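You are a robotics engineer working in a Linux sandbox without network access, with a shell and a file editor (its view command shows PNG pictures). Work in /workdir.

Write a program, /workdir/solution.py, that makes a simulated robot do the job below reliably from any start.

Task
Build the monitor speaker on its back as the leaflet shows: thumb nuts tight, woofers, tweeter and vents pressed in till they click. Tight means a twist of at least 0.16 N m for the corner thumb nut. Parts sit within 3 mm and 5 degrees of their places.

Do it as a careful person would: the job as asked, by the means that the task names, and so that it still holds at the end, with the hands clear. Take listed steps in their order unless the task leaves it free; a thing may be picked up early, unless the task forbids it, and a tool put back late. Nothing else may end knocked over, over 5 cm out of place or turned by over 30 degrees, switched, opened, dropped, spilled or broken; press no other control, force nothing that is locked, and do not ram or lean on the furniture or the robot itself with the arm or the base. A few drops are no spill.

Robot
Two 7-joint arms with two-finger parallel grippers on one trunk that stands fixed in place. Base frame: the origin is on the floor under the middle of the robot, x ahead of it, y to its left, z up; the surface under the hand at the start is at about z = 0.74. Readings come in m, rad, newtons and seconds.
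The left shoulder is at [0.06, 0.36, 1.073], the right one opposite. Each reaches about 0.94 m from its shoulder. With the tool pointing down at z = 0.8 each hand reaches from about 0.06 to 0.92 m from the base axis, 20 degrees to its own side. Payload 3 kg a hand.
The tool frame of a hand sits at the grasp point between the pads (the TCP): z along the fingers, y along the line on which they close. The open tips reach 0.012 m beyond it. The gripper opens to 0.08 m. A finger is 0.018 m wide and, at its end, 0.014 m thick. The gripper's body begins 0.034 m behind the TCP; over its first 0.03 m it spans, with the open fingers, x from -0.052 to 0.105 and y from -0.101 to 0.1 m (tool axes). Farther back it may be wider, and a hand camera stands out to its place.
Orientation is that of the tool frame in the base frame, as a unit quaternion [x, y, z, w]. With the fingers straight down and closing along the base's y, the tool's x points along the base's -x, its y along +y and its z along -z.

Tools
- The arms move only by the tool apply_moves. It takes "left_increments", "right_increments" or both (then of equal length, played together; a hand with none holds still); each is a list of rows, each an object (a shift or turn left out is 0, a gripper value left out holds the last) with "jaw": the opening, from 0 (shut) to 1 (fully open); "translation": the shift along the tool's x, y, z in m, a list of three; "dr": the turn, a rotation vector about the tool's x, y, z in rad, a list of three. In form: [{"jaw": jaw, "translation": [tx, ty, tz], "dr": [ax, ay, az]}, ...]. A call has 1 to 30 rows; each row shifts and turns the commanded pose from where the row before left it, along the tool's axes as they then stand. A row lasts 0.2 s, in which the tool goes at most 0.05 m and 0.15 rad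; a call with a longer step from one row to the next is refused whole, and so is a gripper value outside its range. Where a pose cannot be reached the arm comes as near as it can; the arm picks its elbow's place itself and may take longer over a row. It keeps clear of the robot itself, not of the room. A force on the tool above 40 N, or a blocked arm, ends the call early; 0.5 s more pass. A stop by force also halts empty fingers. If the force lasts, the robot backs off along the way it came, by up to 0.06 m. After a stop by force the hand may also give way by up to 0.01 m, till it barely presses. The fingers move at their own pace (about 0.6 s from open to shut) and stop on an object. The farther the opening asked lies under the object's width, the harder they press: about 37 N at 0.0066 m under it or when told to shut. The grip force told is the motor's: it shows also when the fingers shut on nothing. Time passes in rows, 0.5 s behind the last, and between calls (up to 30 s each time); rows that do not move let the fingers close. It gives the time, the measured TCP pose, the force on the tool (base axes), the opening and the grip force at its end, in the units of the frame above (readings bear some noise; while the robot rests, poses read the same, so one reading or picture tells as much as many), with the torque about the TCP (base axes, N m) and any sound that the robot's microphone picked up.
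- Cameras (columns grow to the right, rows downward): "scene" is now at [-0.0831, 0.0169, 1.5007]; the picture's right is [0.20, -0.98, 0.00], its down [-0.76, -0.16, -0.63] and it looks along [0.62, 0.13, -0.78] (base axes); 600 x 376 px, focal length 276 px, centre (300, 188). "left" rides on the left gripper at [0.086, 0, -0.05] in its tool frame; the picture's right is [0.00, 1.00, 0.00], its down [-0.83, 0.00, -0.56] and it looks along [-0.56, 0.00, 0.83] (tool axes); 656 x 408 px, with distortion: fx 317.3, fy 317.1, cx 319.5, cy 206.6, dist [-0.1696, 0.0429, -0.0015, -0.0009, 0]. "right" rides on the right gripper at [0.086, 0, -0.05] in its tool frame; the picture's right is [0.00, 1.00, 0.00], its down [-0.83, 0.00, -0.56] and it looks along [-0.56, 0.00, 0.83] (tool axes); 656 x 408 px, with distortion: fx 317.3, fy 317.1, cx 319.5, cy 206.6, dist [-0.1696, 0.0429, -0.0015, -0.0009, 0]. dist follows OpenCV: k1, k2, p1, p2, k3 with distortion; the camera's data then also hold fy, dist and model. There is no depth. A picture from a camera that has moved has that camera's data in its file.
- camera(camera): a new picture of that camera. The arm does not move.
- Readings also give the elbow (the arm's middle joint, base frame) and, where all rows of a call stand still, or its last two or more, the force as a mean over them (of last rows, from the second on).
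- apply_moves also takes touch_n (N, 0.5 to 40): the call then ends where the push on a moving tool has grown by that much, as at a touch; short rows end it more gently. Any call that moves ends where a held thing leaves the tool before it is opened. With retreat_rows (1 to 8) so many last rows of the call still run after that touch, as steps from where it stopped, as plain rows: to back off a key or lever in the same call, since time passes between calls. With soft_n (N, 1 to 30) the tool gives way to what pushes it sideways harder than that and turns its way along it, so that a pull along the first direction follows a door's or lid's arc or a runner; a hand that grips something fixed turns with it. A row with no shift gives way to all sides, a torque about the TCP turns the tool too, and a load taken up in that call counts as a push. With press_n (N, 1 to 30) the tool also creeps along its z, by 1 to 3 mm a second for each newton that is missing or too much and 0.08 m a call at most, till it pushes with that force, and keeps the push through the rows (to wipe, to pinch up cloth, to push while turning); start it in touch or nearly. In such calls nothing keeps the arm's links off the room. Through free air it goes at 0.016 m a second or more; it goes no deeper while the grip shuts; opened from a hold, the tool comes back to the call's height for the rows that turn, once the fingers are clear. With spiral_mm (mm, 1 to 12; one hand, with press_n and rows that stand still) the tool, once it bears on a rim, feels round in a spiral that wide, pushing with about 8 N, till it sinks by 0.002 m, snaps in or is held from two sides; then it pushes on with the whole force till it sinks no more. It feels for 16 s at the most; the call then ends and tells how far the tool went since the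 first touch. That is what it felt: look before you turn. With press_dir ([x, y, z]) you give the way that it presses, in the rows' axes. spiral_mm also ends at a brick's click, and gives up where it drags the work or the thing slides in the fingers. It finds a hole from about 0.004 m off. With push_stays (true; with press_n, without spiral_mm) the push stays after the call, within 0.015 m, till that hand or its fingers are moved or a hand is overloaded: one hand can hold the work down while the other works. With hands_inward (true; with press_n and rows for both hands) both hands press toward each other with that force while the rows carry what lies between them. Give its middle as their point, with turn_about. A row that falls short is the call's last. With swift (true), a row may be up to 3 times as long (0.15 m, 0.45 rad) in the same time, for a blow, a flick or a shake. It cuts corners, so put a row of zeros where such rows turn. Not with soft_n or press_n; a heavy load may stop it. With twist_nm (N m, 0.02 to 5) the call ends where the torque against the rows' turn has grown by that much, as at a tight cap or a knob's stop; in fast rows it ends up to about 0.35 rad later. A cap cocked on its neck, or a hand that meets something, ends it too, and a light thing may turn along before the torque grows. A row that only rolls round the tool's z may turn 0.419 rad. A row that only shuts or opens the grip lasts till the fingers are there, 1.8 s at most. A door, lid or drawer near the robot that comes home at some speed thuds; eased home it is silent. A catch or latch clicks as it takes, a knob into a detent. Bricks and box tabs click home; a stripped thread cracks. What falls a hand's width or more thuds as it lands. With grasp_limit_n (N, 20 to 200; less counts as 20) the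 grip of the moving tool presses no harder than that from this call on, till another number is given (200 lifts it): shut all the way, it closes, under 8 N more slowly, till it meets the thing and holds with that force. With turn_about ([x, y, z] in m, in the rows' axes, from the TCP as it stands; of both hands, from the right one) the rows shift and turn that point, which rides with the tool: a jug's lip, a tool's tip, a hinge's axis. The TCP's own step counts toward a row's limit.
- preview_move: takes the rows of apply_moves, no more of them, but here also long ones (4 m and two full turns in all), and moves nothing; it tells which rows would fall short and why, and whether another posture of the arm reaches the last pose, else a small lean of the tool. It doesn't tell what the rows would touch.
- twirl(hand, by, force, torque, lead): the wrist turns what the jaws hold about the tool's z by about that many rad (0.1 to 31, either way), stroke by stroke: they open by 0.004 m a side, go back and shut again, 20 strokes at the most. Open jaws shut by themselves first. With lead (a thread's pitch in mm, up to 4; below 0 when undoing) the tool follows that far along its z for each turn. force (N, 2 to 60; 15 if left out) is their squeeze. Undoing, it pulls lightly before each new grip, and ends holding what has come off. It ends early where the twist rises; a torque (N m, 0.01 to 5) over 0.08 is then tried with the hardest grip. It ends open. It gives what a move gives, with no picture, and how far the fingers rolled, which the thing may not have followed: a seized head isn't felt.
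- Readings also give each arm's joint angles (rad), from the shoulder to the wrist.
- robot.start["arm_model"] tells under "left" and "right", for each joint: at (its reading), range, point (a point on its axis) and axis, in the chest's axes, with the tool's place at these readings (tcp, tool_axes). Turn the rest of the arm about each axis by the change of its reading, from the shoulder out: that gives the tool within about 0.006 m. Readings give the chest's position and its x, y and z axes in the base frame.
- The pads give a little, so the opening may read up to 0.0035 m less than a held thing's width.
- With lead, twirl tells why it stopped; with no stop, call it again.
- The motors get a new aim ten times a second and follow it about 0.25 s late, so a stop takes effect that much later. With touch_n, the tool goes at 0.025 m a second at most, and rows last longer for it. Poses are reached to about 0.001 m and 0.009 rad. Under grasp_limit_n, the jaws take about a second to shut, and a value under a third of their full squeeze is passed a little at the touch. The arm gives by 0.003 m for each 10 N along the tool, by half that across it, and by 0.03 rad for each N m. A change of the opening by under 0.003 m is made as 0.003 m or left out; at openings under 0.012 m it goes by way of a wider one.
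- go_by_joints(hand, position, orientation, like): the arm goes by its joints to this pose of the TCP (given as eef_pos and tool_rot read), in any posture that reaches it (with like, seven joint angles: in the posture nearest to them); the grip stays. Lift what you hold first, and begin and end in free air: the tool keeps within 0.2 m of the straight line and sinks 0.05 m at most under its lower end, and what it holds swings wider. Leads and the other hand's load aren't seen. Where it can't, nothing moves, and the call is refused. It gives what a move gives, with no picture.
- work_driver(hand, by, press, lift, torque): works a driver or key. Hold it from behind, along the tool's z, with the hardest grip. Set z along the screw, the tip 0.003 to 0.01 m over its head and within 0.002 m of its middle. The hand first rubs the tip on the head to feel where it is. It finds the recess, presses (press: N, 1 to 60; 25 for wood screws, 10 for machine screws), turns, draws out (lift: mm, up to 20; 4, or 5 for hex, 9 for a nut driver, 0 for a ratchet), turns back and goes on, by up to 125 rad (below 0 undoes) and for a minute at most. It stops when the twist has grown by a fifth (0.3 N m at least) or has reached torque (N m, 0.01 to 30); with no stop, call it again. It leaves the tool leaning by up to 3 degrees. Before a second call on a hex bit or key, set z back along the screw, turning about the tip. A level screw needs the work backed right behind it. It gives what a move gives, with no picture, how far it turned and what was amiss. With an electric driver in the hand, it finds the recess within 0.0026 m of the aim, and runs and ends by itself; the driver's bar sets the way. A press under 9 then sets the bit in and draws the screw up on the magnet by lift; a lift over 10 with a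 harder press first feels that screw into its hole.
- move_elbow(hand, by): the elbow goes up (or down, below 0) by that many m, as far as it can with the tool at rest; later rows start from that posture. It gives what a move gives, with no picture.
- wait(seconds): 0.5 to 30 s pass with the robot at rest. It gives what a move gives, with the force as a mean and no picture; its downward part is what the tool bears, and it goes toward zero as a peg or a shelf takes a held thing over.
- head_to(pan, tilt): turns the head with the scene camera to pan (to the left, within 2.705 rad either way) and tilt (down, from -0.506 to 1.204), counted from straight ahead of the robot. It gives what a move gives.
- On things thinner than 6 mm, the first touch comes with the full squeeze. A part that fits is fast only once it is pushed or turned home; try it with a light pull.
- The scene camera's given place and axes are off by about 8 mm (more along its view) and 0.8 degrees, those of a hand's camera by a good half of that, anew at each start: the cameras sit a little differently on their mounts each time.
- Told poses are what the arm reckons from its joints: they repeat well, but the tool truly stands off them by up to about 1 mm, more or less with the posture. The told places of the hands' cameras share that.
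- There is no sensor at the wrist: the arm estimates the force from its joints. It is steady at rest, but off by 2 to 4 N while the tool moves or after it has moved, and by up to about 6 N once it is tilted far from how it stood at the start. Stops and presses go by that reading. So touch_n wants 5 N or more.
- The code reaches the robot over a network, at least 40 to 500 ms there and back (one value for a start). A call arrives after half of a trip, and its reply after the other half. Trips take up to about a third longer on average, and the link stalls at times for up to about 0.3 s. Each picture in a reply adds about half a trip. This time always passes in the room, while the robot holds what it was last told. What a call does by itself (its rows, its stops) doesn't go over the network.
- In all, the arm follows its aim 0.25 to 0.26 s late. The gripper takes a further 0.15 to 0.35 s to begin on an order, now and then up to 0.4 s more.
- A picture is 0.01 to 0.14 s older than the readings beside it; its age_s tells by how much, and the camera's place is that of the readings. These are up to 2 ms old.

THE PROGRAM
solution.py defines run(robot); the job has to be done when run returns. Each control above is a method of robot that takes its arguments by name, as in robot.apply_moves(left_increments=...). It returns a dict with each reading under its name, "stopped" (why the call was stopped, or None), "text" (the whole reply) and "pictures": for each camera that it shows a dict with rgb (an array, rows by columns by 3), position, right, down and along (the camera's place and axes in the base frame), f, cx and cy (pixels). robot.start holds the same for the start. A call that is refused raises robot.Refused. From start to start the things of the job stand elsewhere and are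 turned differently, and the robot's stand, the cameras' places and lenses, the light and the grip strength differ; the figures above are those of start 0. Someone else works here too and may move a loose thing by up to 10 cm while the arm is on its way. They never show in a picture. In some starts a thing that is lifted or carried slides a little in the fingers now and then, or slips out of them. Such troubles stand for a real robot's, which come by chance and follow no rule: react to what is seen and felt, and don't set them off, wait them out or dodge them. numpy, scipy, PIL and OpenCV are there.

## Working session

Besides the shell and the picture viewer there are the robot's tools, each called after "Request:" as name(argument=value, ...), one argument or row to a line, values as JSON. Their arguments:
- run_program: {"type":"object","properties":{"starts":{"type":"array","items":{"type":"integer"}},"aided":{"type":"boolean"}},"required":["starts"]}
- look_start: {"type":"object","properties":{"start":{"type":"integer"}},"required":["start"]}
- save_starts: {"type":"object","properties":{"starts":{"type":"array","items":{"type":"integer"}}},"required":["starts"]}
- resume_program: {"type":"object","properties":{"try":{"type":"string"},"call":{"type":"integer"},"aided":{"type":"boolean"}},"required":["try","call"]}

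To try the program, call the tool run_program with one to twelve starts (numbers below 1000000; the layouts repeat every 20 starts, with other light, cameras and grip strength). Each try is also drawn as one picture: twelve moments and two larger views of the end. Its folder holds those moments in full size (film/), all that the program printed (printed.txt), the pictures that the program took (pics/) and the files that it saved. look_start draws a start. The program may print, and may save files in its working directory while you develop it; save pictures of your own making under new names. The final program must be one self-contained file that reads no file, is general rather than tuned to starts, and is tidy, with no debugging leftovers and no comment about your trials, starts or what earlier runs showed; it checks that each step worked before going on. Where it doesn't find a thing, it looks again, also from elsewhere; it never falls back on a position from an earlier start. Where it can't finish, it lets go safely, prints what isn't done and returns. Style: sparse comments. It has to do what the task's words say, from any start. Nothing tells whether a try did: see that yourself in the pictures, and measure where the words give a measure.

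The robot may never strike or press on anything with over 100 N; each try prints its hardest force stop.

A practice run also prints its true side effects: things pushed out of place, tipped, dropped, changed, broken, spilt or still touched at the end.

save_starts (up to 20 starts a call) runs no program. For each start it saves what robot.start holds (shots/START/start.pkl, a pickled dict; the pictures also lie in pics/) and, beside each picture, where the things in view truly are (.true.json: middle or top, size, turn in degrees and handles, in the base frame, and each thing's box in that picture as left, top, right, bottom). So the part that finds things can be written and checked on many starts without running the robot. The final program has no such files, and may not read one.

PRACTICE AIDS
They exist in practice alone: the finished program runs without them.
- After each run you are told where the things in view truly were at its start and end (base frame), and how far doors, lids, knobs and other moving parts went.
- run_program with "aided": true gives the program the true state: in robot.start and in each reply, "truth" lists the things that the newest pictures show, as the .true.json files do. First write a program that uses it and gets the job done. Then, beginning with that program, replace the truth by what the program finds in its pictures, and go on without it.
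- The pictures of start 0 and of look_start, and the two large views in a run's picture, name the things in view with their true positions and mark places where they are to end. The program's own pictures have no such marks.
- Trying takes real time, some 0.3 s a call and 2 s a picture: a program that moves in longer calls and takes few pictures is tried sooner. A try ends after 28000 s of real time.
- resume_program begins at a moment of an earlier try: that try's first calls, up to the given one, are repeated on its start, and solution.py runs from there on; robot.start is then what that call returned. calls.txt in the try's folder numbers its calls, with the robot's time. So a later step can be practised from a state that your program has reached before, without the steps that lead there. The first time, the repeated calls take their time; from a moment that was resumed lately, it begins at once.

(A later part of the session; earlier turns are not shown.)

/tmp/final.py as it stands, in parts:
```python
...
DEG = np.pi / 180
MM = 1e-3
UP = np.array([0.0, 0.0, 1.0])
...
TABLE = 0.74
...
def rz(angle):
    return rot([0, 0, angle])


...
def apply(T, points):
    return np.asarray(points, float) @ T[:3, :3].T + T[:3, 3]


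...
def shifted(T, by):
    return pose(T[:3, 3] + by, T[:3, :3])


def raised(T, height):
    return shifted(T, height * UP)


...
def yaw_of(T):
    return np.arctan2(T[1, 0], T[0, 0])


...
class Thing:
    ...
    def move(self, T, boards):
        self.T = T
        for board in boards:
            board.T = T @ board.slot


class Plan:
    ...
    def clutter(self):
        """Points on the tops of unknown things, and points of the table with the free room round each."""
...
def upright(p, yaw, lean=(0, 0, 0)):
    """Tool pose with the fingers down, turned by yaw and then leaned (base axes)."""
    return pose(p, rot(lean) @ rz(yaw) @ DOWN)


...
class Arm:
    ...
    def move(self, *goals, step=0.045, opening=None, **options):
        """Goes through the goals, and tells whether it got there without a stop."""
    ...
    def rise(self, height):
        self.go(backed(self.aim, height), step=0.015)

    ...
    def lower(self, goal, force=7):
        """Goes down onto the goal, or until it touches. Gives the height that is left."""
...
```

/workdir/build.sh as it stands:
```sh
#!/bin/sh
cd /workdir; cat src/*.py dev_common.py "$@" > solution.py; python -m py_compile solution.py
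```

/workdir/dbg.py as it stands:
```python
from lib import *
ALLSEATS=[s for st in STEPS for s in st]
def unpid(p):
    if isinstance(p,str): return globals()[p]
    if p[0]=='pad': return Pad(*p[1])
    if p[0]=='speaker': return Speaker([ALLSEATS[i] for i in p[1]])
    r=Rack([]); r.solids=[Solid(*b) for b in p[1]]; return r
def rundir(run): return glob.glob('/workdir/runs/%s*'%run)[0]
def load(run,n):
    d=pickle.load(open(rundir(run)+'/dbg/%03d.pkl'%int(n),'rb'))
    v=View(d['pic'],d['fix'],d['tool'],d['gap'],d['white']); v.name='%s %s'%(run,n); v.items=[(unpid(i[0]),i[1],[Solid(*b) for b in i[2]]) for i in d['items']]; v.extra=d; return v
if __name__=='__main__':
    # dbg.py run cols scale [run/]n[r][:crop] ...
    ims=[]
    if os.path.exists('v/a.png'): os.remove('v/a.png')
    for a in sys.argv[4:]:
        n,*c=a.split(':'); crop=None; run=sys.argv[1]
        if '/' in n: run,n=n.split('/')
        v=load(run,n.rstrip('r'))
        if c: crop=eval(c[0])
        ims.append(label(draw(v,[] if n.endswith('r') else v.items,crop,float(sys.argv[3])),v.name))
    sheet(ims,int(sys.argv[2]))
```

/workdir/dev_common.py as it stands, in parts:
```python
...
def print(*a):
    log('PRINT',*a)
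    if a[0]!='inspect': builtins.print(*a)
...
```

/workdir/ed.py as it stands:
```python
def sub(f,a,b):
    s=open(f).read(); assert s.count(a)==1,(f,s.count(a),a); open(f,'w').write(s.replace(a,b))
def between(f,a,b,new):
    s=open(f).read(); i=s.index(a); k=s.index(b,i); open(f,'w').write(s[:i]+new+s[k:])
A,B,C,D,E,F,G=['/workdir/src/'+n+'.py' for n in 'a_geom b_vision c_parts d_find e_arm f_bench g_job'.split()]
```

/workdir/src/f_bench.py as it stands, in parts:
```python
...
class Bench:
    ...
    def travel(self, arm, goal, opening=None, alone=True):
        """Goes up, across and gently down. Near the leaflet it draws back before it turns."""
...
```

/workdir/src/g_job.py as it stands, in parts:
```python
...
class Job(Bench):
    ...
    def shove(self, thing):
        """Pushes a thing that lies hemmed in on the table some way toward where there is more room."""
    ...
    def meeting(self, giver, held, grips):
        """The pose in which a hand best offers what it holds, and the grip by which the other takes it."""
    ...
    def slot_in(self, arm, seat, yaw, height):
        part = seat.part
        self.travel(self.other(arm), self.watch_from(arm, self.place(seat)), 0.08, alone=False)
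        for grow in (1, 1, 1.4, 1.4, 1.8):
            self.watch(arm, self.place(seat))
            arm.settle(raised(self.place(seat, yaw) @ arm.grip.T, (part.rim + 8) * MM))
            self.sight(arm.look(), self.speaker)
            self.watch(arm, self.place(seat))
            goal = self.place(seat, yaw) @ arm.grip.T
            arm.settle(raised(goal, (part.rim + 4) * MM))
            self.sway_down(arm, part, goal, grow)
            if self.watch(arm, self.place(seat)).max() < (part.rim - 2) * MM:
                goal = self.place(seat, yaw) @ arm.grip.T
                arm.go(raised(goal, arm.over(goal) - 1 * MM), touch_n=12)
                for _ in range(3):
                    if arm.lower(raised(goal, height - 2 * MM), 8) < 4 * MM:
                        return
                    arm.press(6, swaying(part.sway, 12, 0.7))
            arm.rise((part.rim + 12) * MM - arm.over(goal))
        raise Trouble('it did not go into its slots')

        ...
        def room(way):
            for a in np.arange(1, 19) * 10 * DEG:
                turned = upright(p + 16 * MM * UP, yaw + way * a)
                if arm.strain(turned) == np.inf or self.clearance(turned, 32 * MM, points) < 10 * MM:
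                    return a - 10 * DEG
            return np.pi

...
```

```bash
cd /workdir && python - <<'E'
from ed import *
sub(G,"if arm.lower(raised(goal, height - 2 * MM), 8) < 4 * MM:","if arm.lower(raised(goal, height - 2 * MM), 8) < 7 * MM:")
E
python t_lint.py | grep -v "unused arg"; awk 'length>120{print FILENAME": "FNR": "length}' src/*.py; ./build.sh; diff -r src src_bak_050
```

```text
unused def run 2359
diff -r src/c_parts.py src_bak_050/c_parts.py
67c67
<     It meets its seat when it is rim above it, and is swayed (mm, mm, degrees), then more widely, to find the way in.
---
>     It meets its seat when it is rim above it, and is swayed (mm, mm, degrees) to find the way in.
72c72
<     soft, feet, slants, widenings = False, 0, (0, 15), (1.2, 2)
---
>     soft, feet, slants = False, 0, (0, 15)
115c115
<     sway = (1, 1, 0)
---
>     sway, spiral = (1, 1, 0), 2.5
328c328
<     rim, start, top = 10.5, 4.5, 13.2
---
>     rim, start, top, spiral = 10.5, 4.5, 13.2, 2
343c343
<     tint, widenings = 'black', (1.5,)
---
>     tint = 'black'
diff -r src/f_bench.py src_bak_050/f_bench.py
130c130
<         if error < 2:
---
>         if error < 0.5:
132c132
<         return error < 2
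---
>         return error < 0.5
diff -r src/g_job.py src_bak_050/g_job.py
366c366
<         for more in part.widenings:
---
>         for more in (1.2, 2):
370c370
<                 arm.press(8, [np.eye(4)] * 3, spiral_mm=2 * more)
---
>                 arm.press(8, [np.eye(4)] * 3, spiral_mm=part.spiral * more)
457c457
<                     if arm.lower(raised(goal, height - 2 * MM), 8) < 7 * MM:
---
>                     if arm.lower(raised(goal, height - 2 * MM), 8) < 4 * MM:
```

Request:
run_program(
  starts=[208,214,215,216,217,218,219,220,221,222,223,228],
)

```text
start 208: the program ran to its end; ended at 1995 s after 889 calls; force stops 0; side effects: none; picture: runs/052_start208/film.png
truly, at the start (base frame, m): speaker frame middle [0.563, 0.126, 0.792], turned -166.0 degrees; crossover board middle [0.524, -0.066, 0.75], turned -179.0 degrees; damping pad middle [0.359, 0.433, 0.755], turned 179.0 degrees; damping pad middle [0.378, 0.328, 0.755], turned 46.0 degrees; long side board middle [0.531, 0.339, 0.783], turned -88.0 degrees; long side board middle [0.576, 0.34, 0.783], turned -88.0 degrees; short side board middle [0.484, 0.395, 0.783], turned -88.0 degrees; short side board middle [0.489, 0.279, 0.783], turned -88.0 degrees; front baffle middle [0.359, 0.119, 0.758], turned -89.0 degrees; corner thumb nut middle [0.621, -0.162, 0.747], turned 175.0 degrees; corner thumb nut middle [0.366, -0.205, 0.747], turned 90.0 degrees; corner thumb nut middle [0.294, -0.239, 0.747], turned 126.0 degrees; corner thumb nut middle [0.455, -0.067, 0.747], turned -123.0 degrees; tweeter middle [0.567, -0.288, 0.752], turned 178.0 degrees; bass vent middle [0.546, -0.154, 0.751], turned -74.0 degrees; bass vent middle [0.473, -0.334,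 0.751], turned 177.0 degrees
truly, at the end (base frame, m): speaker frame middle [0.549, 0.139, 0.792], turned -160.0 degrees; long side board middle [0.532, 0.185, 0.789], turned 20.0 degrees; long side board middle [0.566, 0.093, 0.789], turned 20.0 degrees; short side board middle [0.451, 0.102, 0.789], turned -70.0 degrees; short side board middle [0.646, 0.176, 0.789], turned -70.0 degrees; front baffle middle [0.55, 0.139, 0.828], turned -160.0 degrees; corner thumb nut middle [0.469, 0.057, 0.84], turned -109.0 degrees; corner thumb nut middle [0.63, 0.221, 0.84], turned 102.0 degrees; corner thumb nut middle [0.664, 0.129, 0.84], turned -163.0 degrees; corner thumb nut middle [0.435, 0.149, 0.84], turned -146.0 degrees; tweeter middle [0.55, 0.139, 0.829], turned -135.0 degrees; bass vent middle [0.562, 0.105, 0.822], turned -71.0 degrees; bass vent middle [0.538, 0.173, 0.822], turned -63.0 degrees; woofer middle [0.492, 0.118, 0.822], turned -58.0 degrees; woofer middle [0.608, 0.16, 0.822], turned 124.0 degrees; white piano key middle [0.373, -0.565, 0.752], turned -88.0 degrees
damping pad: it does not sit right
damping pad: it does not sit right
damping pad: it does not sit right
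thumb nut: it did not go in
tweeter: it did not go in
the speaker is built

start 214: the program ran to its end; ended at 1411 s after 661 calls; force stops 0; side effects: none; picture: runs/052_start214/film.png
truly, at the start (base frame, m): speaker frame middle [0.573, 0.149, 0.792], turned -16.0 degrees; crossover board middle [0.415, -0.309, 0.75], turned 174.0 degrees; damping pad middle [0.39, 0.472, 0.755], turned 65.0 degrees; damping pad middle [0.439, 0.36, 0.755], turned -90.0 degrees; long side board middle [0.575, 0.363, 0.783], turned -94.0 degrees; long side board middle [0.62, 0.36, 0.783], turned -94.0 degrees; short side board middle [0.534, 0.424, 0.783], turned -94.0 degrees; short side board middle [0.526, 0.308, 0.783], turned -94.0 degrees; front baffle middle [0.357, 0.13, 0.758], turned -90.0 degrees; corner thumb nut middle [0.449, 0.007, 0.747], turned 31.0 degrees; corner thumb nut middle [0.37, -0.021, 0.747], turned -63.0 degrees; corner thumb nut middle [0.477, -0.067, 0.747], turned -48.0 degrees; corner thumb nut middle [0.547, -0.138, 0.747], turned -174.0 degrees; tweeter middle [0.656, -0.102, 0.752], turned 35.0 degrees; bass vent middle [0.302, -0.115, 0.751], turned -117.0 degrees; bass vent middle [0.371, -0.119, 0.751], turned -175.0 degrees
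truly, at the end (base frame, m): speaker frame middle [0.569, 0.151, 0.792], turned -15.0 degrees; long side board middle [0.557, 0.104, 0.789], turned -15.0 degrees; short side board middle [0.469, 0.179, 0.789], turned -105.0 degrees; front baffle middle [0.569, 0.152, 0.828], turned 165.0 degrees; corner thumb nut middle [0.482, 0.226, 0.84], turned -30.0 degrees; corner thumb nut middle [0.682, 0.171, 0.84], turned -10.0 degrees; corner thumb nut middle [0.656, 0.077, 0.84], turned -50.0 degrees; corner thumb nut middle [0.456, 0.131, 0.84], turned -174.0 degrees; tweeter middle [0.569, 0.152, 0.829], turned 82.0 degrees; bass vent middle [0.578, 0.186, 0.822], turned -93.0 degrees; bass vent middle [0.559, 0.117, 0.822], turned -106.0 degrees; woofer middle [0.628, 0.135, 0.822], turned 157.0 degrees; woofer middle [0.509, 0.168, 0.822], turned 74.0 degrees; top panel middle [0.32, -0.69, 0.758], turned -90.0 degrees; white piano key middle [0.373, -0.515, 0.752], turned -88.0 degrees; contact board middle [0.402, -0.69, 0.745], turned -90.0 degrees
the speaker is built

start 215: the program ran to its end; ended at 1529 s after 709 calls; force stops 0; side effects: none; picture: runs/052_start215/film.png
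truly, at the start (base frame, m): speaker frame middle [0.61, 0.052, 0.792], turned -94.0 degrees; crossover board middle [0.741, -0.314, 0.75], turned 96.0 degrees; damping pad middle [0.427, 0.439, 0.755], turned -96.0 degrees; damping pad middle [0.484, 0.299, 0.755], turned 132.0 degrees; long side board middle [0.65, 0.346, 0.783], turned -80.0 degrees; long side board middle [0.694, 0.354, 0.783], turned -80.0 degrees; short side board middle [0.596, 0.396, 0.783], turned -80.0 degrees; short side board middle [0.615, 0.282, 0.783], turned -80.0 degrees; front baffle middle [0.456, 0.089, 0.758], turned -86.0 degrees; corner thumb nut middle [0.517, -0.305, 0.747], turned 91.0 degrees; corner thumb nut middle [0.397, -0.157, 0.747], turned -37.0 degrees; corner thumb nut middle [0.436, -0.34, 0.747], turned -55.0 degrees; corner thumb nut middle [0.446, -0.231, 0.747], turned -137.0 degrees; tweeter middle [0.403, -0.083, 0.752], turned 41.0 degrees; bass vent middle [0.614, -0.123, 0.751], turned 77.0 degrees; bass vent middle [0.636, -0.207, 0.751], turned -40.0 degrees
truly, at the end (base frame, m): speaker frame middle [0.612, 0.05, 0.792], turned -96.0 degrees; long side board middle [0.564, 0.056, 0.789], turned -96.0 degrees; long side board middle [0.661, 0.046, 0.789], turned -96.0 degrees; short side board middle [0.623, 0.154, 0.789], turned -6.0 degrees; short side board middle [0.602, -0.053, 0.789], turned -6.0 degrees; front baffle middle [0.613, 0.05, 0.828], turned -96.0 degrees; corner thumb nut middle [0.553, -0.048, 0.84], turned 88.0 degrees; corner thumb nut middle [0.672, 0.149, 0.84], turned -79.0 degrees; corner thumb nut middle [0.65, -0.058, 0.84], turned -52.0 degrees; corner thumb nut middle [0.574, 0.159, 0.84], turned -163.0 degrees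; tweeter middle [0.613, 0.05, 0.829], turned 63.0 degrees; bass vent middle [0.577, 0.054, 0.822], turned 40.0 degrees; bass vent middle [0.649, 0.046, 0.822], turned -20.0 degrees; woofer middle [0.606, -0.012, 0.822], turned 172.0 degrees; woofer middle [0.62, 0.111, 0.822], turned -137.0 degrees; top panel middle [0.42, -0.74, 0.758], turned -90.0 degrees
damping pad: it does not sit right
the speaker is built

start 216: the program ran to its end; ended at 1548 s after 737 calls; force stops 0; side effects: none; picture: runs/052_start216/film.png
truly, at the start (base frame, m): speaker frame middle [0.56, -0.026, 0.792], turned -162.0 degrees; crossover board middle [0.459, -0.438, 0.75], turned -178.0 degrees; damping pad middle [0.348, 0.223, 0.755], turned -128.0 degrees; damping pad middle [0.666, 0.187, 0.755], turned 44.0 degrees; long side board middle [0.518, 0.254, 0.783], turned -86.0 degrees; long side board middle [0.563, 0.257, 0.783], turned -86.0 degrees; short side board middle [0.469, 0.309, 0.783], turned -86.0 degrees; short side board middle [0.478, 0.193, 0.783], turned -86.0 degrees; front baffle middle [0.337, -0.044, 0.758], turned -86.0 degrees; corner thumb nut middle [0.476, -0.168, 0.747], turned -66.0 degrees; corner thumb nut middle [0.319, -0.316, 0.747], turned -98.0 degrees; corner thumb nut middle [0.397, -0.282, 0.747], turned -64.0 degrees; corner thumb nut middle [0.468, -0.222, 0.747], turned 130.0 degrees; tweeter middle [0.35, -0.226, 0.752], turned 164.0 degrees; bass vent middle [0.564, -0.375, 0.751], turned -51.0 degrees; bass vent middle [0.534, -0.26, 0.751], turned -99.0 degrees
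truly, at the end (base frame, m): speaker frame middle [0.562, -0.027, 0.792], turned -161.0 degrees; long side board middle [0.547, 0.02, 0.789], turned -161.0 degrees; long side board middle [0.578, -0.073, 0.789], turned -161.0 degrees; short side board middle [0.66, 0.007, 0.789], turned -71.0 degrees; short side board middle [0.464, -0.061, 0.789], turned -71.0 degrees; front baffle middle [0.563, -0.027, 0.828], turned 19.0 degrees; corner thumb nut middle [0.48, -0.107, 0.84], turned -34.0 degrees; corner thumb nut middle [0.644, 0.053, 0.84], turned -87.0 degrees; corner thumb nut middle [0.676, -0.039, 0.84], turned 14.0 degrees; corner thumb nut middle [0.448, -0.015, 0.84], turned 159.0 degrees; tweeter middle [0.563, -0.027, 0.829], turned -175.0 degrees; bass vent middle [0.575, -0.061, 0.822], turned -85.0 degrees; bass vent middle [0.551, 0.007, 0.822], turned -62.0 degrees; woofer middle [0.504, -0.048, 0.822], turned 3.0 degrees; woofer middle [0.621, -0.007, 0.822], turned 113.0 degrees; black piano key middle [0.393, -0.613, 0.752], turned -90.0 degrees
crossover board: it did not go in
the speaker is built

start 217: the program ran to its end; ended at 1598 s after 713 calls; force stops 0; side effects: none; picture: runs/052_start217/film.png
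truly, at the start (base frame, m): speaker frame middle [0.598, 0.111, 0.792], turned -90.0 degrees; crossover board middle [0.443, -0.059, 0.75], turned 106.0 degrees; damping pad middle [0.501, 0.429, 0.755], turned -9.0 degrees; damping pad middle [0.475, 0.327, 0.755], turned 62.0 degrees; long side board middle [0.643, 0.386, 0.783], turned -112.0 degrees; long side board middle [0.685, 0.369, 0.783], turned -112.0 degrees; short side board middle [0.623, 0.457, 0.783], turned -112.0 degrees; short side board middle [0.579, 0.349, 0.783], turned -112.0 degrees; front baffle middle [0.446, 0.148, 0.758], turned -97.0 degrees; corner thumb nut middle [0.511, -0.179, 0.747], turned 38.0 degrees; corner thumb nut middle [0.492, -0.233, 0.747], turned 77.0 degrees; corner thumb nut middle [0.551, -0.061, 0.747], turned -158.0 degrees; corner thumb nut middle [0.413, -0.195, 0.747], turned -66.0 degrees; tweeter middle [0.727, 0.066, 0.752], turned -110.0 degrees; bass vent middle [0.379, -0.132, 0.751], turned -155.0 degrees; bass vent middle [0.567, -0.271, 0.751], turned -158.0 degrees
truly, at the end (base frame, m): speaker frame middle [0.599, 0.112, 0.792], turned -91.0 degrees; long side board middle [0.647, 0.112, 0.789], turned -91.0 degrees; long side board middle [0.55, 0.114, 0.789], turned -91.0 degrees; short side board middle [0.601, 0.216, 0.789], turned -1.0 degrees; short side board middle [0.597, 0.009, 0.789], turned -1.0 degrees; front baffle middle [0.599, 0.113, 0.828], turned -92.0 degrees; corner thumb nut middle [0.552, 0.218, 0.84], turned 68.0 degrees; corner thumb nut middle [0.547, 0.01, 0.84], turned 62.0 degrees; corner thumb nut middle [0.645, 0.007, 0.84], turned 156.0 degrees; corner thumb nut middle [0.65, 0.215, 0.84], turned -90.0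 degrees; tweeter middle [0.599, 0.113, 0.829], turned 172.0 degrees; bass vent middle [0.563, 0.114, 0.822], turned -16.0 degrees; bass vent middle [0.635, 0.112, 0.822], turned 2.0 degrees; woofer middle [0.598, 0.051, 0.822], turned 136.0 degrees; woofer middle [0.601, 0.175, 0.822], turned -91.0 degrees; top panel middle [0.42, -0.69, 0.758], turned -90.0 degrees
damping pad: it does not sit right
the speaker is built

start 218: the program ran to its end; ended at 1838 s after 858 calls; force stops 1, the hardest at 40 N; side effects: none; picture: runs/052_start218/film.png
truly, at the start (base frame, m): speaker frame middle [0.563, 0.19, 0.792], turned -89.0 degrees; crossover board middle [0.393, -0.17, 0.75], turned 164.0 degrees; damping pad middle [0.394, 0.482, 0.755], turned 158.0 degrees; damping pad middle [0.395, 0.351, 0.755], turned 27.0 degrees; long side board middle [0.608, 0.439, 0.783], turned -102.0 degrees; long side board middle [0.652, 0.43, 0.783], turned -102.0 degrees; short side board middle [0.576, 0.505, 0.783], turned -102.0 degrees; short side board middle [0.552, 0.391, 0.783], turned -102.0 degrees; front baffle middle [0.393, 0.166, 0.758], turned -74.0 degrees; corner thumb nut middle [0.574, -0.143, 0.747], turned -105.0 degrees; corner thumb nut middle [0.6, 0.035, 0.747], turned 141.0 degrees; corner thumb nut middle [0.664, -0.081, 0.747], turned -138.0 degrees; corner thumb nut middle [0.392, -0.011, 0.747], turned 156.0 degrees; tweeter middle [0.695, -0.175, 0.752], turned -168.0 degrees; bass vent middle [0.656, 0.128, 0.751], turned 89.0 degrees; bass vent middle [0.526, 0.028, 0.751], turned 33.0 degrees
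truly, at the end (base frame, m): speaker frame middle [0.561, 0.184, 0.792], turned -95.0 degrees; long side board middle [0.512, 0.189, 0.789], turned -95.0 degrees; short side board middle [0.569, 0.287, 0.789], turned -5.0 degrees; front baffle middle [0.561, 0.183, 0.828], turned -95.0 degrees; corner thumb nut middle [0.601, 0.076, 0.84], turned -79.0 degrees; corner thumb nut middle [0.521, 0.292, 0.84], turned 49.0 degrees; corner thumb nut middle [0.504, 0.085, 0.84], turned 129.0 degrees; corner thumb nut middle [0.619, 0.284, 0.84], turned 129.0 degrees; tweeter middle [0.561, 0.183, 0.829], turned -138.0 degrees; bass vent middle [0.525, 0.187, 0.822], turned 70.0 degrees; bass vent middle [0.597, 0.18, 0.822], turned 9.0 degrees; woofer middle [0.567, 0.245, 0.822], turned 173.0 degrees; woofer middle [0.555, 0.122, 0.822], turned 122.0 degrees; top panel middle [0.37, -0.64, 0.758], turned -90.0 degrees; contact board middle [0.452, -0.64, 0.745], turned -90.0 degrees; white piano key middle [0.423, -0.465, 0.752], turned -88.0 degrees
bass vent: the fingers missed the bass vent
bass vent: the bass vent slipped out of the fingers
the speaker is built

start 219: the program ran to its end; ended at 1785 s after 783 calls; force stops 0; side effects: none; picture: runs/052_start219/film.png
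truly, at the start (base frame, m): speaker frame middle [0.608, 0.117, 0.792], turned -88.0 degrees; crossover board middle [0.745, 0.089, 0.75], turned 44.0 degrees; damping pad middle [0.484, 0.369, 0.755], turned 30.0 degrees; damping pad middle [0.391, 0.346, 0.755], turned 64.0 degrees; long side board middle [0.721, 0.403, 0.783], turned -93.0 degrees; long side board middle [0.766, 0.4, 0.783], turned -93.0 degrees; short side board middle [0.679, 0.463, 0.783], turned -93.0 degrees; short side board middle [0.673, 0.347, 0.783], turned -93.0 degrees; front baffle middle [0.445, 0.143, 0.758], turned -88.0 degrees; corner thumb nut middle [0.717, -0.174, 0.747], turned -1.0 degrees; corner thumb nut middle [0.638, -0.147, 0.747], turned -34.0 degrees; corner thumb nut middle [0.557, -0.062, 0.747], turned 20.0 degrees; corner thumb nut middle [0.492, -0.181, 0.747], turned -21.0 degrees; tweeter middle [0.69, -0.044, 0.752], turned 3.0 degrees; bass vent middle [0.484, -0.296, 0.751], turned -48.0 degrees; bass vent middle [0.75, -0.049, 0.751], turned -30.0 degrees
truly, at the end (base frame, m): speaker frame middle [0.607, 0.113, 0.792], turned -90.0 degrees; long side board middle [0.558, 0.113, 0.789], turned -90.0 degrees; short side board middle [0.606, 0.216, 0.789], turned 0.0 degrees; short side board middle [0.608, 0.009, 0.789], turned 0.0 degrees; front baffle middle [0.607, 0.112, 0.828], turned -90.0 degrees; corner thumb nut middle [0.558, 0.008, 0.84], turned -1.0 degrees; corner thumb nut middle [0.558, 0.216, 0.84], turned -47.0 degrees; corner thumb nut middle [0.656, 0.009, 0.84], turned -13.0 degrees; corner thumb nut middle [0.656, 0.217, 0.84], turned -22.0 degrees; tweeter middle [0.607, 0.112, 0.829], turned -66.0 degrees; bass vent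 middle [0.643, 0.113, 0.822], turned 16.0 degrees; bass vent middle [0.571, 0.112, 0.822], turned 16.0 degrees; woofer middle [0.607, 0.174, 0.822], turned 64.0 degrees; woofer middle [0.608, 0.05, 0.822], turned 1.0 degrees; top panel middle [0.42, -0.69, 0.758], turned -90.0 degrees; panel rest middle [0.42, -0.69, 0.747], turned -90.0 degrees
long side board: the long side board slipped out of the fingers
long side board: the long side board slipped out of the fingers
thumb nut: it did not go in
the speaker is built

start 220: the program ran to its end; ended at 1533 s after 702 calls; force stops 0; side effects: none; picture: runs/052_start220/film.png
truly, at the start (base frame, m): speaker frame middle [0.597, 0.145, 0.792], turned -88.0 degrees; crossover board middle [0.411, -0.139, 0.75], turned -90.0 degrees; damping pad middle [0.418, 0.45, 0.755], turned -132.0 degrees; damping pad middle [0.455, 0.349, 0.755], turned -44.0 degrees; long side board middle [0.612, 0.385, 0.783], turned -90.0 degrees; long side board middle [0.657, 0.385, 0.783], turned -90.0 degrees; short side board middle [0.567, 0.443, 0.783], turned -90.0 degrees; short side board middle [0.567, 0.327, 0.783], turned -90.0 degrees; front baffle middle [0.457, 0.13, 0.758], turned -90.0 degrees; corner thumb nut middle [0.552, -0.276, 0.747], turned 38.0 degrees; corner thumb nut middle [0.451, -0.292, 0.747], turned 34.0 degrees; corner thumb nut middle [0.367, 0.045, 0.747], turned 25.0 degrees; corner thumb nut middle [0.43, -0.037, 0.747], turned -29.0 degrees; tweeter middle [0.738, 0.262, 0.752], turned 12.0 degrees; bass vent middle [0.6, -0.017, 0.751], turned -67.0 degrees; bass vent middle [0.622, -0.183, 0.751], turned 139.0 degrees
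truly, at the end (base frame, m): speaker frame middle [0.597, 0.144, 0.792], turned -87.0 degrees; long side board middle [0.549, 0.142, 0.789], turned -87.0 degrees; short side board middle [0.591, 0.248, 0.789], turned 3.0 degrees; short side board middle [0.604, 0.041, 0.789], turned 3.0 degrees; front baffle middle [0.598, 0.144, 0.828], turned -87.0 degrees; corner thumb nut middle [0.652, 0.043, 0.84], turned 40.0 degrees; corner thumb nut middle [0.554, 0.038, 0.84], turned 43.0 degrees; corner thumb nut middle [0.64, 0.251, 0.84], turned -91.0 degrees; corner thumb nut middle [0.543, 0.245, 0.84], turned -52.0 degrees; tweeter middle [0.598, 0.144, 0.829], turned 76.0 degrees; bass vent middle [0.562, 0.142, 0.822], turned 18.0 degrees; bass vent middle [0.634, 0.146, 0.822], turned 16.0 degrees; woofer middle [0.601, 0.082, 0.822], turned -148.0 degrees; woofer middle [0.594, 0.206, 0.822], turned 91.0 degrees; top panel middle [0.42, -0.69, 0.758], turned -90.0 degrees; panel rest middle [0.42, -0.69, 0.747], turned -90.0 degrees
the speaker is built

start 221: the program ran to its end; ended at 724 s after 313 calls; force stops 0; side effects: none; picture: runs/052_start221/film.png
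truly, at the start (base frame, m): speaker frame middle [0.623, 0.115, 0.792], turned -92.0 degrees; crossover board middle [0.49, -0.041, 0.75], turned -168.0 degrees; damping pad middle [0.409, 0.465, 0.755], turned -172.0 degrees; damping pad middle [0.414, 0.367, 0.755], turned -94.0 degrees; long side board middle [0.568, 0.387, 0.783], turned -66.0 degrees; long side board middle [0.609, 0.406, 0.783], turned -66.0 degrees; short side board middle [0.503, 0.423, 0.783], turned -66.0 degrees; short side board middle [0.55, 0.316, 0.783], turned -66.0 degrees; front baffle middle [0.457, 0.13, 0.758], turned -90.0 degrees; corner thumb nut middle [0.412, -0.183, 0.747], turned -137.0 degrees; corner thumb nut middle [0.45, -0.295, 0.747], turned -77.0 degrees; corner thumb nut middle [0.384, -0.118, 0.747], turned -84.0 degrees; corner thumb nut middle [0.452, -0.114, 0.747], turned 20.0 degrees; tweeter middle [0.736, -0.181, 0.752], turned 55.0 degrees; bass vent middle [0.663, -0.229, 0.751], turned -112.0 degrees; bass vent middle [0.567, -0.237, 0.751], turned -135.0 degrees
truly, at the end (base frame, m): speaker frame middle [0.623, 0.115, 0.792], turned -92.0 degrees; crossover board middle [0.623, 0.116, 0.764], turned 88.0 degrees; damping pad middle [0.625, 0.178, 0.769], turned 88.0 degrees; damping pad middle [0.622, 0.054, 0.769], turned -91.0 degrees; long side board middle [0.56, 0.385, 0.769], turned -66.0 degrees; long side board middle [0.609, 0.406, 0.783], turned -66.0 degrees; short side board middle [0.501, 0.421, 0.783], turned -66.0 degrees; short side board middle [0.548, 0.315, 0.783], turned -66.0 degrees; front baffle middle [0.457, 0.13, 0.758], turned -90.0 degrees; corner thumb nut middle [0.412, -0.183, 0.747], turned -137.0 degrees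; corner thumb nut middle [0.45, -0.295, 0.747], turned -77.0 degrees; corner thumb nut middle [0.384, -0.118, 0.747], turned -84.0 degrees; corner thumb nut middle [0.452, -0.114, 0.747], turned 20.0 degrees; tweeter middle [0.736, -0.181, 0.752], turned 55.0 degrees; bass vent middle [0.663, -0.229, 0.751], turned -112.0 degrees; bass vent middle [0.567, -0.237, 0.751], turned -135.0 degrees
long side board: the long side board slipped out of the fingers
long side board: no long side board was found within reach
stopped: no long side board was found within reach
not done: a long side board is not fitted; a long side board is not fitted; a short side board is not fitted; a short side board is not fitted; a front baffle is not fitted; a thumb nut is not fitted; a thumb nut is not fitted; a thumb nut is not fitted; a thumb nut is not fitted; a tweeter is not fitted; a bass vent is not fitted; a bass vent is not fitted; a woofer is not fitted; a woofer is not fitted

start 222: the program ran to its end; ended at 1755 s after 701 calls; force stops 0; side effects: none; picture: runs/052_start222/film.png
truly, at the start (base frame, m): speaker frame middle [0.499, 0.034, 0.792], turned -87.0 degrees; crossover board middle [0.315, -0.159, 0.75], turned -129.0 degrees; damping pad middle [0.599, 0.217, 0.755], turned -27.0 degrees; damping pad middle [0.342, 0.288, 0.755], turned 168.0 degrees; long side board middle [0.466, 0.303, 0.783], turned -88.0 degrees; long side board middle [0.511, 0.304, 0.783], turned -88.0 degrees; short side board middle [0.42, 0.36, 0.783], turned -88.0 degrees; short side board middle [0.423, 0.244, 0.783], turned -88.0 degrees; front baffle middle [0.344, 0.029, 0.758], turned -94.0 degrees; corner thumb nut middle [0.631, -0.189, 0.747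], turned -1.0 degrees; corner thumb nut middle [0.358, -0.286, 0.747], turned -24.0 degrees; corner thumb nut middle [0.659, -0.239, 0.747], turned 93.0 degrees; corner thumb nut middle [0.54, -0.383, 0.747], turned -94.0 degrees; tweeter middle [0.482, -0.166, 0.752], turned -150.0 degrees; bass vent middle [0.412, -0.149, 0.751], turned 145.0 degrees; bass vent middle [0.481, -0.367, 0.751], turned -114.0 degrees
truly, at the end (base frame, m): speaker frame middle [0.499, 0.026, 0.792], turned -88.0 degrees; long side board middle [0.45, 0.025, 0.789], turned -88.0 degrees; short side board middle [0.503, -0.078, 0.789], turned -178.0 degrees; front baffle middle [0.499, 0.025, 0.828], turned -88.0 degrees; corner thumb nut middle [0.446, 0.128, 0.84], turned -2.0 degrees; corner thumb nut middle [0.544, 0.131, 0.84], turned -39.0 degrees; corner thumb nut middle [0.551, -0.077, 0.84], turned 63.0 degrees; corner thumb nut middle [0.454, -0.08, 0.84], turned -52.0 degrees; tweeter middle [0.499, 0.025, 0.829], turned -97.0 degrees; bass vent middle [0.463, 0.023, 0.822], turned -2.0 degrees; bass vent middle [0.535, 0.026, 0.822], turned 165.0 degrees; woofer middle [0.497, 0.087, 0.822], turned 167.0 degrees; woofer middle [0.501, -0.037, 0.822], turned 61.0 degrees; white piano key middle [0.373, -0.615, 0.752], turned -88.0 degrees; black piano key middle [0.393, -0.563, 0.752], turned -90.0 degrees; black piano key middle [0.393, -0.511, 0.752], turned -91.0 degrees
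the speaker is built

start 223: the program ran to its end; ended at 1504 s after 697 calls; force stops 0; side effects: none; picture: runs/052_start223/film.png
truly, at the start (base frame, m): speaker frame middle [0.634, -0.001, 0.792], turned -4.0 degrees; crossover board middle [0.412, -0.199, 0.75], turned 103.0 degrees; damping pad middle [0.454, 0.179, 0.755], turned -23.0 degrees; damping pad middle [0.62, 0.136, 0.755], turned 25.0 degrees; long side board middle [0.638, 0.3, 0.783], turned -83.0 degrees; long side board middle [0.683, 0.306, 0.783], turned -83.0 degrees; short side board middle [0.586, 0.352, 0.783], turned -83.0 degrees; short side board middle [0.601, 0.237, 0.783], turned -83.0 degrees; front baffle middle [0.434, -0.014, 0.758], turned -89.0 degrees; corner thumb nut middle [0.431, -0.29, 0.747], turned 92.0 degrees; corner thumb nut middle [0.333, -0.009, 0.747], turned -166.0 degrees; corner thumb nut middle [0.65, -0.342, 0.747], turned -86.0 degrees; corner thumb nut middle [0.333, -0.22, 0.747], turned -8.0 degrees; tweeter middle [0.348, -0.296, 0.752], turned -135.0 degrees; bass vent middle [0.322, -0.114, 0.751], turned 168.0 degrees; bass vent middle [0.707, -0.165, 0.751], turned 179.0 degrees
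truly, at the end (base frame, m): speaker frame middle [0.631, 0.001, 0.792], turned -3.0 degrees; long side board middle [0.629, -0.047, 0.789], turned -3.0 degrees; long side board middle [0.634, 0.05, 0.789], turned -2.0 degrees; short side board middle [0.735, -0.003, 0.789], turned -93.0 degrees; short side board middle [0.528, 0.006, 0.789], turned -93.0 degrees; front baffle middle [0.631, 0.001, 0.828], turned -2.0 degrees; corner thumb nut middle [0.53, 0.055, 0.84], turned -174.0 degrees; corner thumb nut middle [0.525, -0.043, 0.84], turned -124.0 degrees; corner thumb nut middle [0.733, -0.053, 0.84], turned -116.0 degrees; corner thumb nut middle [0.738, 0.045, 0.84], turned -47.0 degrees; tweeter middle [0.631, 0.001, 0.829], turned -98.0 degrees; bass vent middle [0.63, -0.035, 0.822], turned 103.0 degrees; bass vent middle [0.633, 0.037, 0.822], turned -94.0 degrees; woofer middle [0.693, -0.002, 0.822], turned 107.0 degrees; woofer middle [0.569, 0.003, 0.822], turned 44.0 degrees; white piano key middle [0.423, -0.615, 0.752], turned -88.0 degrees
the speaker is built

start 228: the program ran to its end; ended at 1534 s after 675 calls; force stops 0; side effects: none; picture: runs/052_start228/film.png
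truly, at the start (base frame, m): speaker frame middle [0.563, 0.127, 0.792], turned -166.0 degrees; crossover board middle [0.524, -0.066, 0.75], turned -179.0 degrees; damping pad middle [0.359, 0.433, 0.755], turned 179.0 degrees; damping pad middle [0.378, 0.328, 0.755], turned 46.0 degrees; long side board middle [0.531, 0.339, 0.783], turned -88.0 degrees; long side board middle [0.576, 0.341, 0.783], turned -88.0 degrees; short side board middle [0.484, 0.395, 0.783], turned -88.0 degrees; short side board middle [0.489, 0.279, 0.783], turned -88.0 degrees; front baffle middle [0.359, 0.12, 0.758], turned -89.0 degrees; corner thumb nut middle [0.621, -0.162, 0.747], turned 175.0 degrees; corner thumb nut middle [0.366, -0.205, 0.747], turned 90.0 degrees; corner thumb nut middle [0.295, -0.239, 0.747], turned 127.0 degrees; corner thumb nut middle [0.455, -0.067, 0.747], turned -123.0 degrees; tweeter middle [0.567, -0.288, 0.752], turned 178.0 degrees; bass vent middle [0.546, -0.154, 0.751], turned -74.0 degrees; bass vent middle [0.473, -0.334, 0.751], turned 177.0 degrees
truly, at the end (base frame, m): speaker frame middle [0.563, 0.131, 0.792], turned -163.0 degrees; long side board middle [0.578, 0.084, 0.789], turned 17.0 degrees; long side board middle [0.55, 0.178, 0.789], turned 17.0 degrees; short side board middle [0.464, 0.101, 0.789], turned -73.0 degrees; short side board middle [0.662, 0.161, 0.789], turned -73.0 degrees; front baffle middle [0.565, 0.13, 0.828], turned -163.0 degrees; corner thumb nut middle [0.45, 0.148, 0.84], turned -124.0 degrees; corner thumb nut middle [0.649, 0.208, 0.84], turned 80.0 degrees; corner thumb nut middle [0.677, 0.114, 0.84], turned -170.0 degrees; corner thumb nut middle [0.478, 0.054, 0.84], turned -141.0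 degrees; tweeter middle [0.565, 0.13, 0.829], turned -137.0 degrees; bass vent middle [0.575, 0.096, 0.822], turned -87.0 degrees; bass vent middle [0.554, 0.165, 0.822], turned -59.0 degrees; woofer middle [0.505, 0.112, 0.822], turned -59.0 degrees; woofer middle [0.624, 0.148, 0.822], turned 112.0 degrees; white piano key middle [0.373, -0.565, 0.752], turned -88.0 degrees
the speaker is built
```

```bash
cd /workdir && n=$(grep -n "slipped" runs/052_start221/log.txt | head -1 | cut -d: -f1); sed -n "$((n-12)),\$p" runs/052_start221/log.txt | grep -v "^  #.* x[0-9]\|move_elbow\|go_by\| find " | cut -c1-170 | head -60; ls runs/052_start221/film | tail -3; ls runs/052_start221/hunts
```

```text
 loc 29 board rack [-0.27  1.57  0.  ] [ 0.    0.   -0.07] 0.60 n283
 loc 29 board rack [-0.27  1.56  0.  ] [ 0.    0.   -0.07] 0.60 n283
-- approach left 
  #119 apply_moves TROUBLE the long side board slipped out of the fingers [567.2 388.3 929.6] |stopped in row 2 (left hand): the held thing left the tool; the commanded p
PRINT long side board: the long side board slipped out of the fingers
-- look_for left long side board
-- hunt left long side board  
PRINT hunt #131 long side board 6 merit 0.15 [567. 388. 786.] tilt 3 None
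-- survey
PRINT hunt #152 long side board 8 merit 0.10 [793. 545. 854.] tilt 88 None
-- look_for left long side board
-- hunt left long side board  
PRINT hunt #165 long side board 6 merit 0.18 [582. 395. 775.] tilt 76 None
-- survey
PRINT hunt #183 long side board 8 merit 0.06 [706. 528. 853.] tilt 42 None
-- look_for left long side board
-- hunt left long side board  
PRINT hunt #196 long side board 6 merit 0.14 [566. 388. 785.] tilt 4 None
-- survey
PRINT hunt #214 long side board 8 merit 0.06 [761. 505. 845.] tilt 32 None
-- look_for left long side board
-- hunt left long side board  
PRINT hunt #230 long side board 6 merit 0.22 [580. 394. 768.] tilt 88 None
-- hunt left long side board   
PRINT hunt #238 long side board 6 merit 0.57 [561. 385. 769.] tilt 89 None
-- retrieve long side board 
-- relay long side board 
-- look_for left long side board
-- hunt left long side board  
PRINT hunt #250 long side board 6 merit 0.51 [560. 385. 769.] tilt 89 None
-- retrieve long side board 
-- relay long side board 
-- look_for left long side board
-- hunt left long side board  
PRINT hunt #262 long side board 6 merit 0.39 [561. 385. 770.] tilt 88 None
-- hunt left long side board   
PRINT hunt #270 long side board 6 merit 0.46 [561. 385. 770.] tilt 88 None
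-- retrieve long side board 
-- relay long side board 
-- look_for left long side board
-- hunt left long side board  
PRINT hunt #284 long side board 6 merit 0.43 [561. 385. 770.] tilt 88 None
-- retrieve long side board 
-- relay long side board 
-- look_for left long side board
-- hunt left long side board  
PRINT hunt #301 long side board 6 merit 0.42 [561. 386. 770.] tilt 87 None
-- hunt left long side board   
PRINT hunt #312 long side board 6 merit 0.45 [560. 385. 768.] tilt 86 None
PRINT long side board: no long side board was found within reach
PRINT stopped: no long side board was found within reach
PRINT not done: a long side board is not fitted; a long side board is not fitted; a short side board is not fitted; a short side board is not fitted; a front baffle is no
real 862
09_472s.png
10_600s.png
11_724s.png
131.pkl
152.pkl
165.pkl
183.pkl
196.pkl
214.pkl
230.pkl
238.pkl
250.pkl
262.pkl
270.pkl
284.pkl
301.pkl
312.pkl
```

```bash
cd /workdir && python - <<'E'
import pickle
for k in (131,238): print(pickle.load(open('runs/052_start221/hunts/%d.pkl'%k,'rb'))['views'])
E
python dbg.py 052_start221 3 1 $(python -c "
import pickle
print(*['%dr'%v for v in pickle.load(open('runs/052_start221/hunts/238.pkl','rb'))['views']])")
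```

```text
[30, 31, 32, 33, 34, 35]
[72, 73, 78, 79, 80, 81]
```

View /workdir/v/a.png

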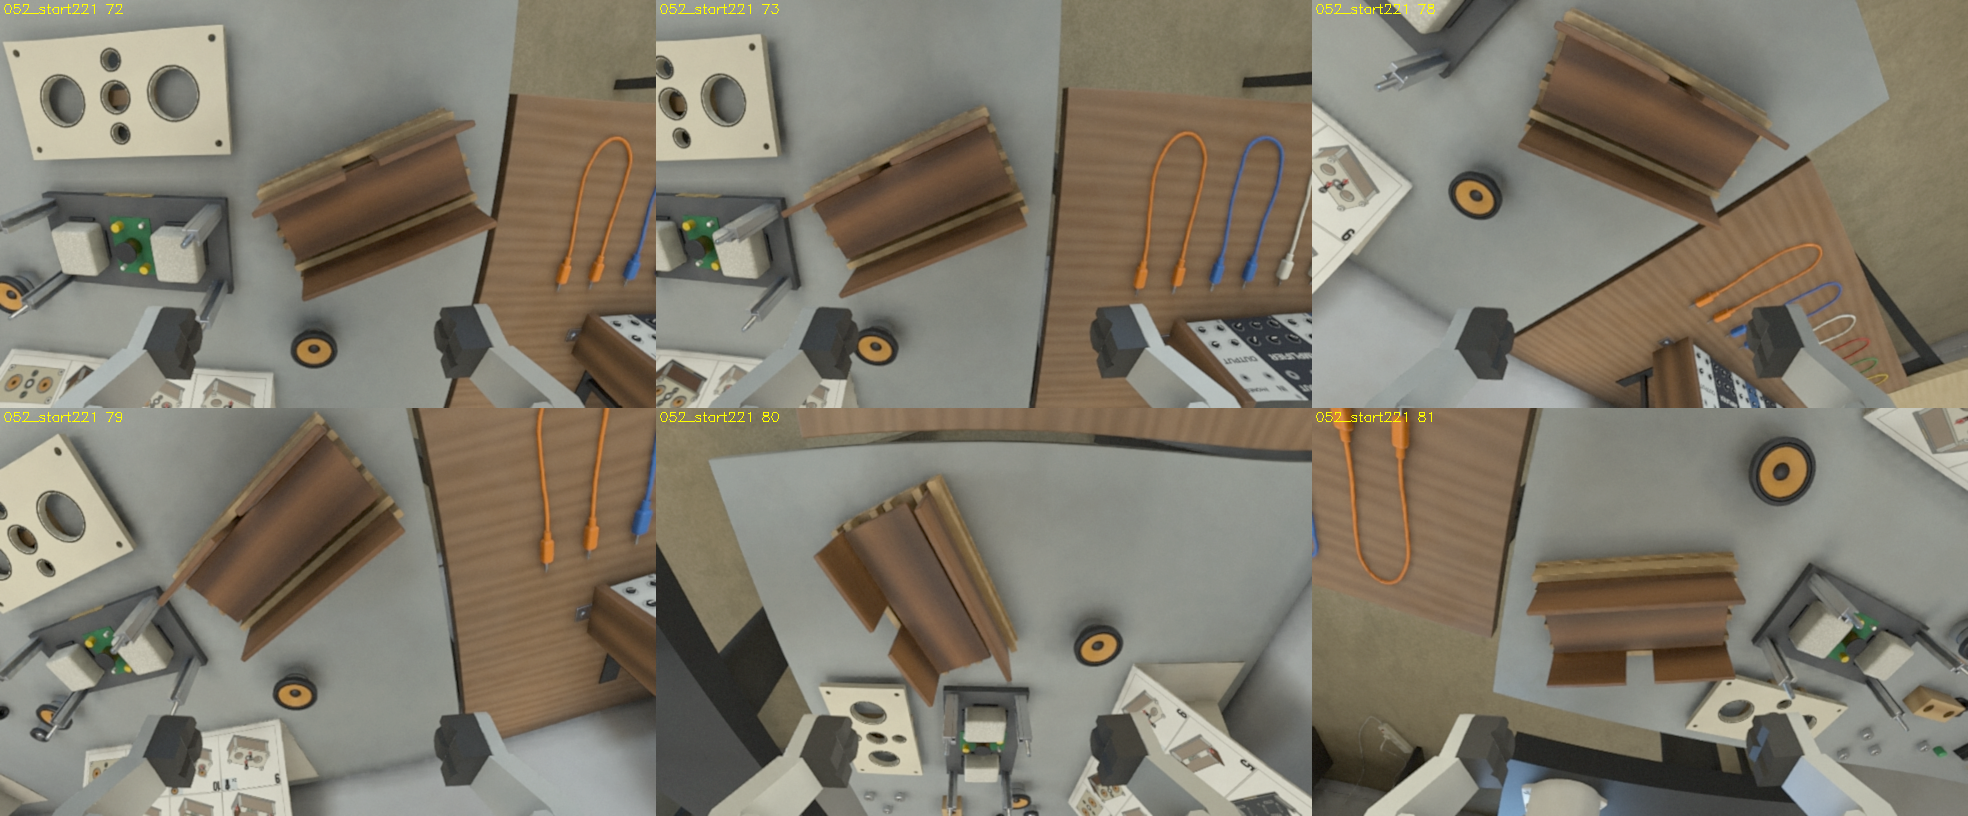

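```bash
cd /workdir; ls v | head -50; grep -l leaflet runs/0*/printed.txt 2>/dev/null | head -3; ls runs | head -12
```

```text
a.png
b.png
j1.txt
j1a.txt
j1b.txt
j2.txt
l0.png
l1.png
l2.png
l3.png
l4.png
m0.png
m1.png
m2.png
m3.png
study0.pkl
study1.pkl
study10.pkl
study11.pkl
study2.pkl
study3.pkl
study4.pkl
study5.pkl
study6.pkl
study7.pkl
study8.pkl
study9.pkl
002_start1
003_start0
004_start0
005_start0
006_start22
006_start23
006_start27
007_start24
007_start25
007_start28
007_start29
007_start30
```

```bash
cd /workdir && python - <<'E'
from ed import *
between(G,"    def shove(self, thing):","    def meeting(",'''    def shove(self, thing):
        """Pushes a thing that lies hemmed in some way toward where there is more room."""
        own, points, pushes = apply(thing.T, thing.part.points), self.points(thing), []
        level, yaws = max(own[:, 2].min(), TABLE) + 2.2 * MM, yaw_of(thing.T) + np.arange(0, 360, 15) * DEG
        walls = KDTree(np.vstack([points[points[:, 2] > level], self.clutter[::4]])[:, :2])
        for way, across in (rz(yaw).T[:2] for yaw in yaws[::6]):
            for side in np.linspace((own @ across).min() + 8 * MM, (own @ across).max() - 8 * MM, 5):
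                strip = own[np.abs(own @ across - side) < 8 * MM]
                before, after = (walls.query(strip[:, :2] + far * way[:2])[0].clip(0, 0.07) ** 0.5 for far in (0, 0.04))
                touch = [*(side * across + (strip @ way).min() * way)[:2], level + 12 * MM]
                pushes.append((after.mean() - before.mean(), way, touch - 0.022 * way, touch + 0.022 * way))
        for gain, way, start, end in sorted(pushes, key=lambda push: -push[0]):
            if gain > 0 and walls.query(start[:2])[0] > 12 * MM and between(end[0], 0.3, 0.78):
                ways = [(self.cost(arm, upright(start, yaw), 0, np.vstack([own, points]))
                         + self.cost(arm, upright(end, yaw), 0, points), yaw, arm) for arm in self.arms for yaw in yaws]
                cost, yaw, arm = min(ways, key=lambda way: way[0])
                if cost < np.inf:
                    self.travel(arm, upright(start + 20 * MM * UP, yaw), 1 * MM)
                    if arm.lower(upright(start, yaw)) < 2.5 * MM and arm.move(upright(end, yaw), touch_n=12):
                        thing.T = shifted(thing.T, 0.036 * way)
                    return arm.rise(30 * MM)

''')
E
grep -n "def between" -A8 ed.py; cat t_h5.py | head -40; ls runs/052_start221/state
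```

```text
3:def between(f,a,b,new):
4-    s=open(f).read(); i=s.index(a); k=s.index(b,i); open(f,'w').write(s[:i]+new+s[k:])
5-A,B,C,D,E,F,G=['/workdir/src/'+n+'.py' for n in 'a_geom b_vision c_parts d_find e_arm f_bench g_job'.split()]
from t_h3 import *
import time
from multiprocessing import Pool
def likely_of(f,d,h):
    if 'likely' in d: return d['likely']
    if isinstance(h.part,Board) and d['half'][0]<0.2:
        R=[T for p,T in d['things'] if p[0]=='rack'][0]; used=[T for p,T in d['things'] if isinstance(p,str) and 'BOARD' in p]
        return [R@s@spot(x) for s in Rack.slots[:2] if all(norm((R@s)[:3,3]-u[:3,3])>0.01 for u in used) for x in range(-60,61,6)]
    return []
def one(a):
    f,seed=a
    d,h=hunt_of(f); t=time.time(); np.random.seed(seed); m,T=h.find(d['middle'],d['half'],likely_of(f,d,h)); e=err(d,h.part,T)
    return '%s/%s %s v%d %.2f e%.0f,%.0f%s %.0fs'%(f.split('/')[1].replace('_start','_'),f.split('/')[-1][:-4],h.part.name.split()[0 if h.part.name[0] in 'ls' else -1][:5],len(h.views),m,*e,' BAD' if e[0]>4 or e[1]>7 else '',time.time()-t)
if __name__=='__main__':
    fs=[f for p in sys.argv[1:] for f in (['runs/%s/hunts/%s.pkl'%tuple(p.split('/'))] if '/' in p else sorted(glob.glob('runs/%s*/hunts/*.pkl'%p),key=lambda f:(f.split('/')[1],int(f.split('/')[-1][:-4]))))]
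    with Pool(2) as P: R=P.map(one,[(f,s) for f in fs for s in range(int(os.environ.get('N',1)))])
    for i in range(0,len(R),4): print(' | '.join(R[i:i+4]))
107.pkl
42.pkl
64.pkl
86.pkl
```

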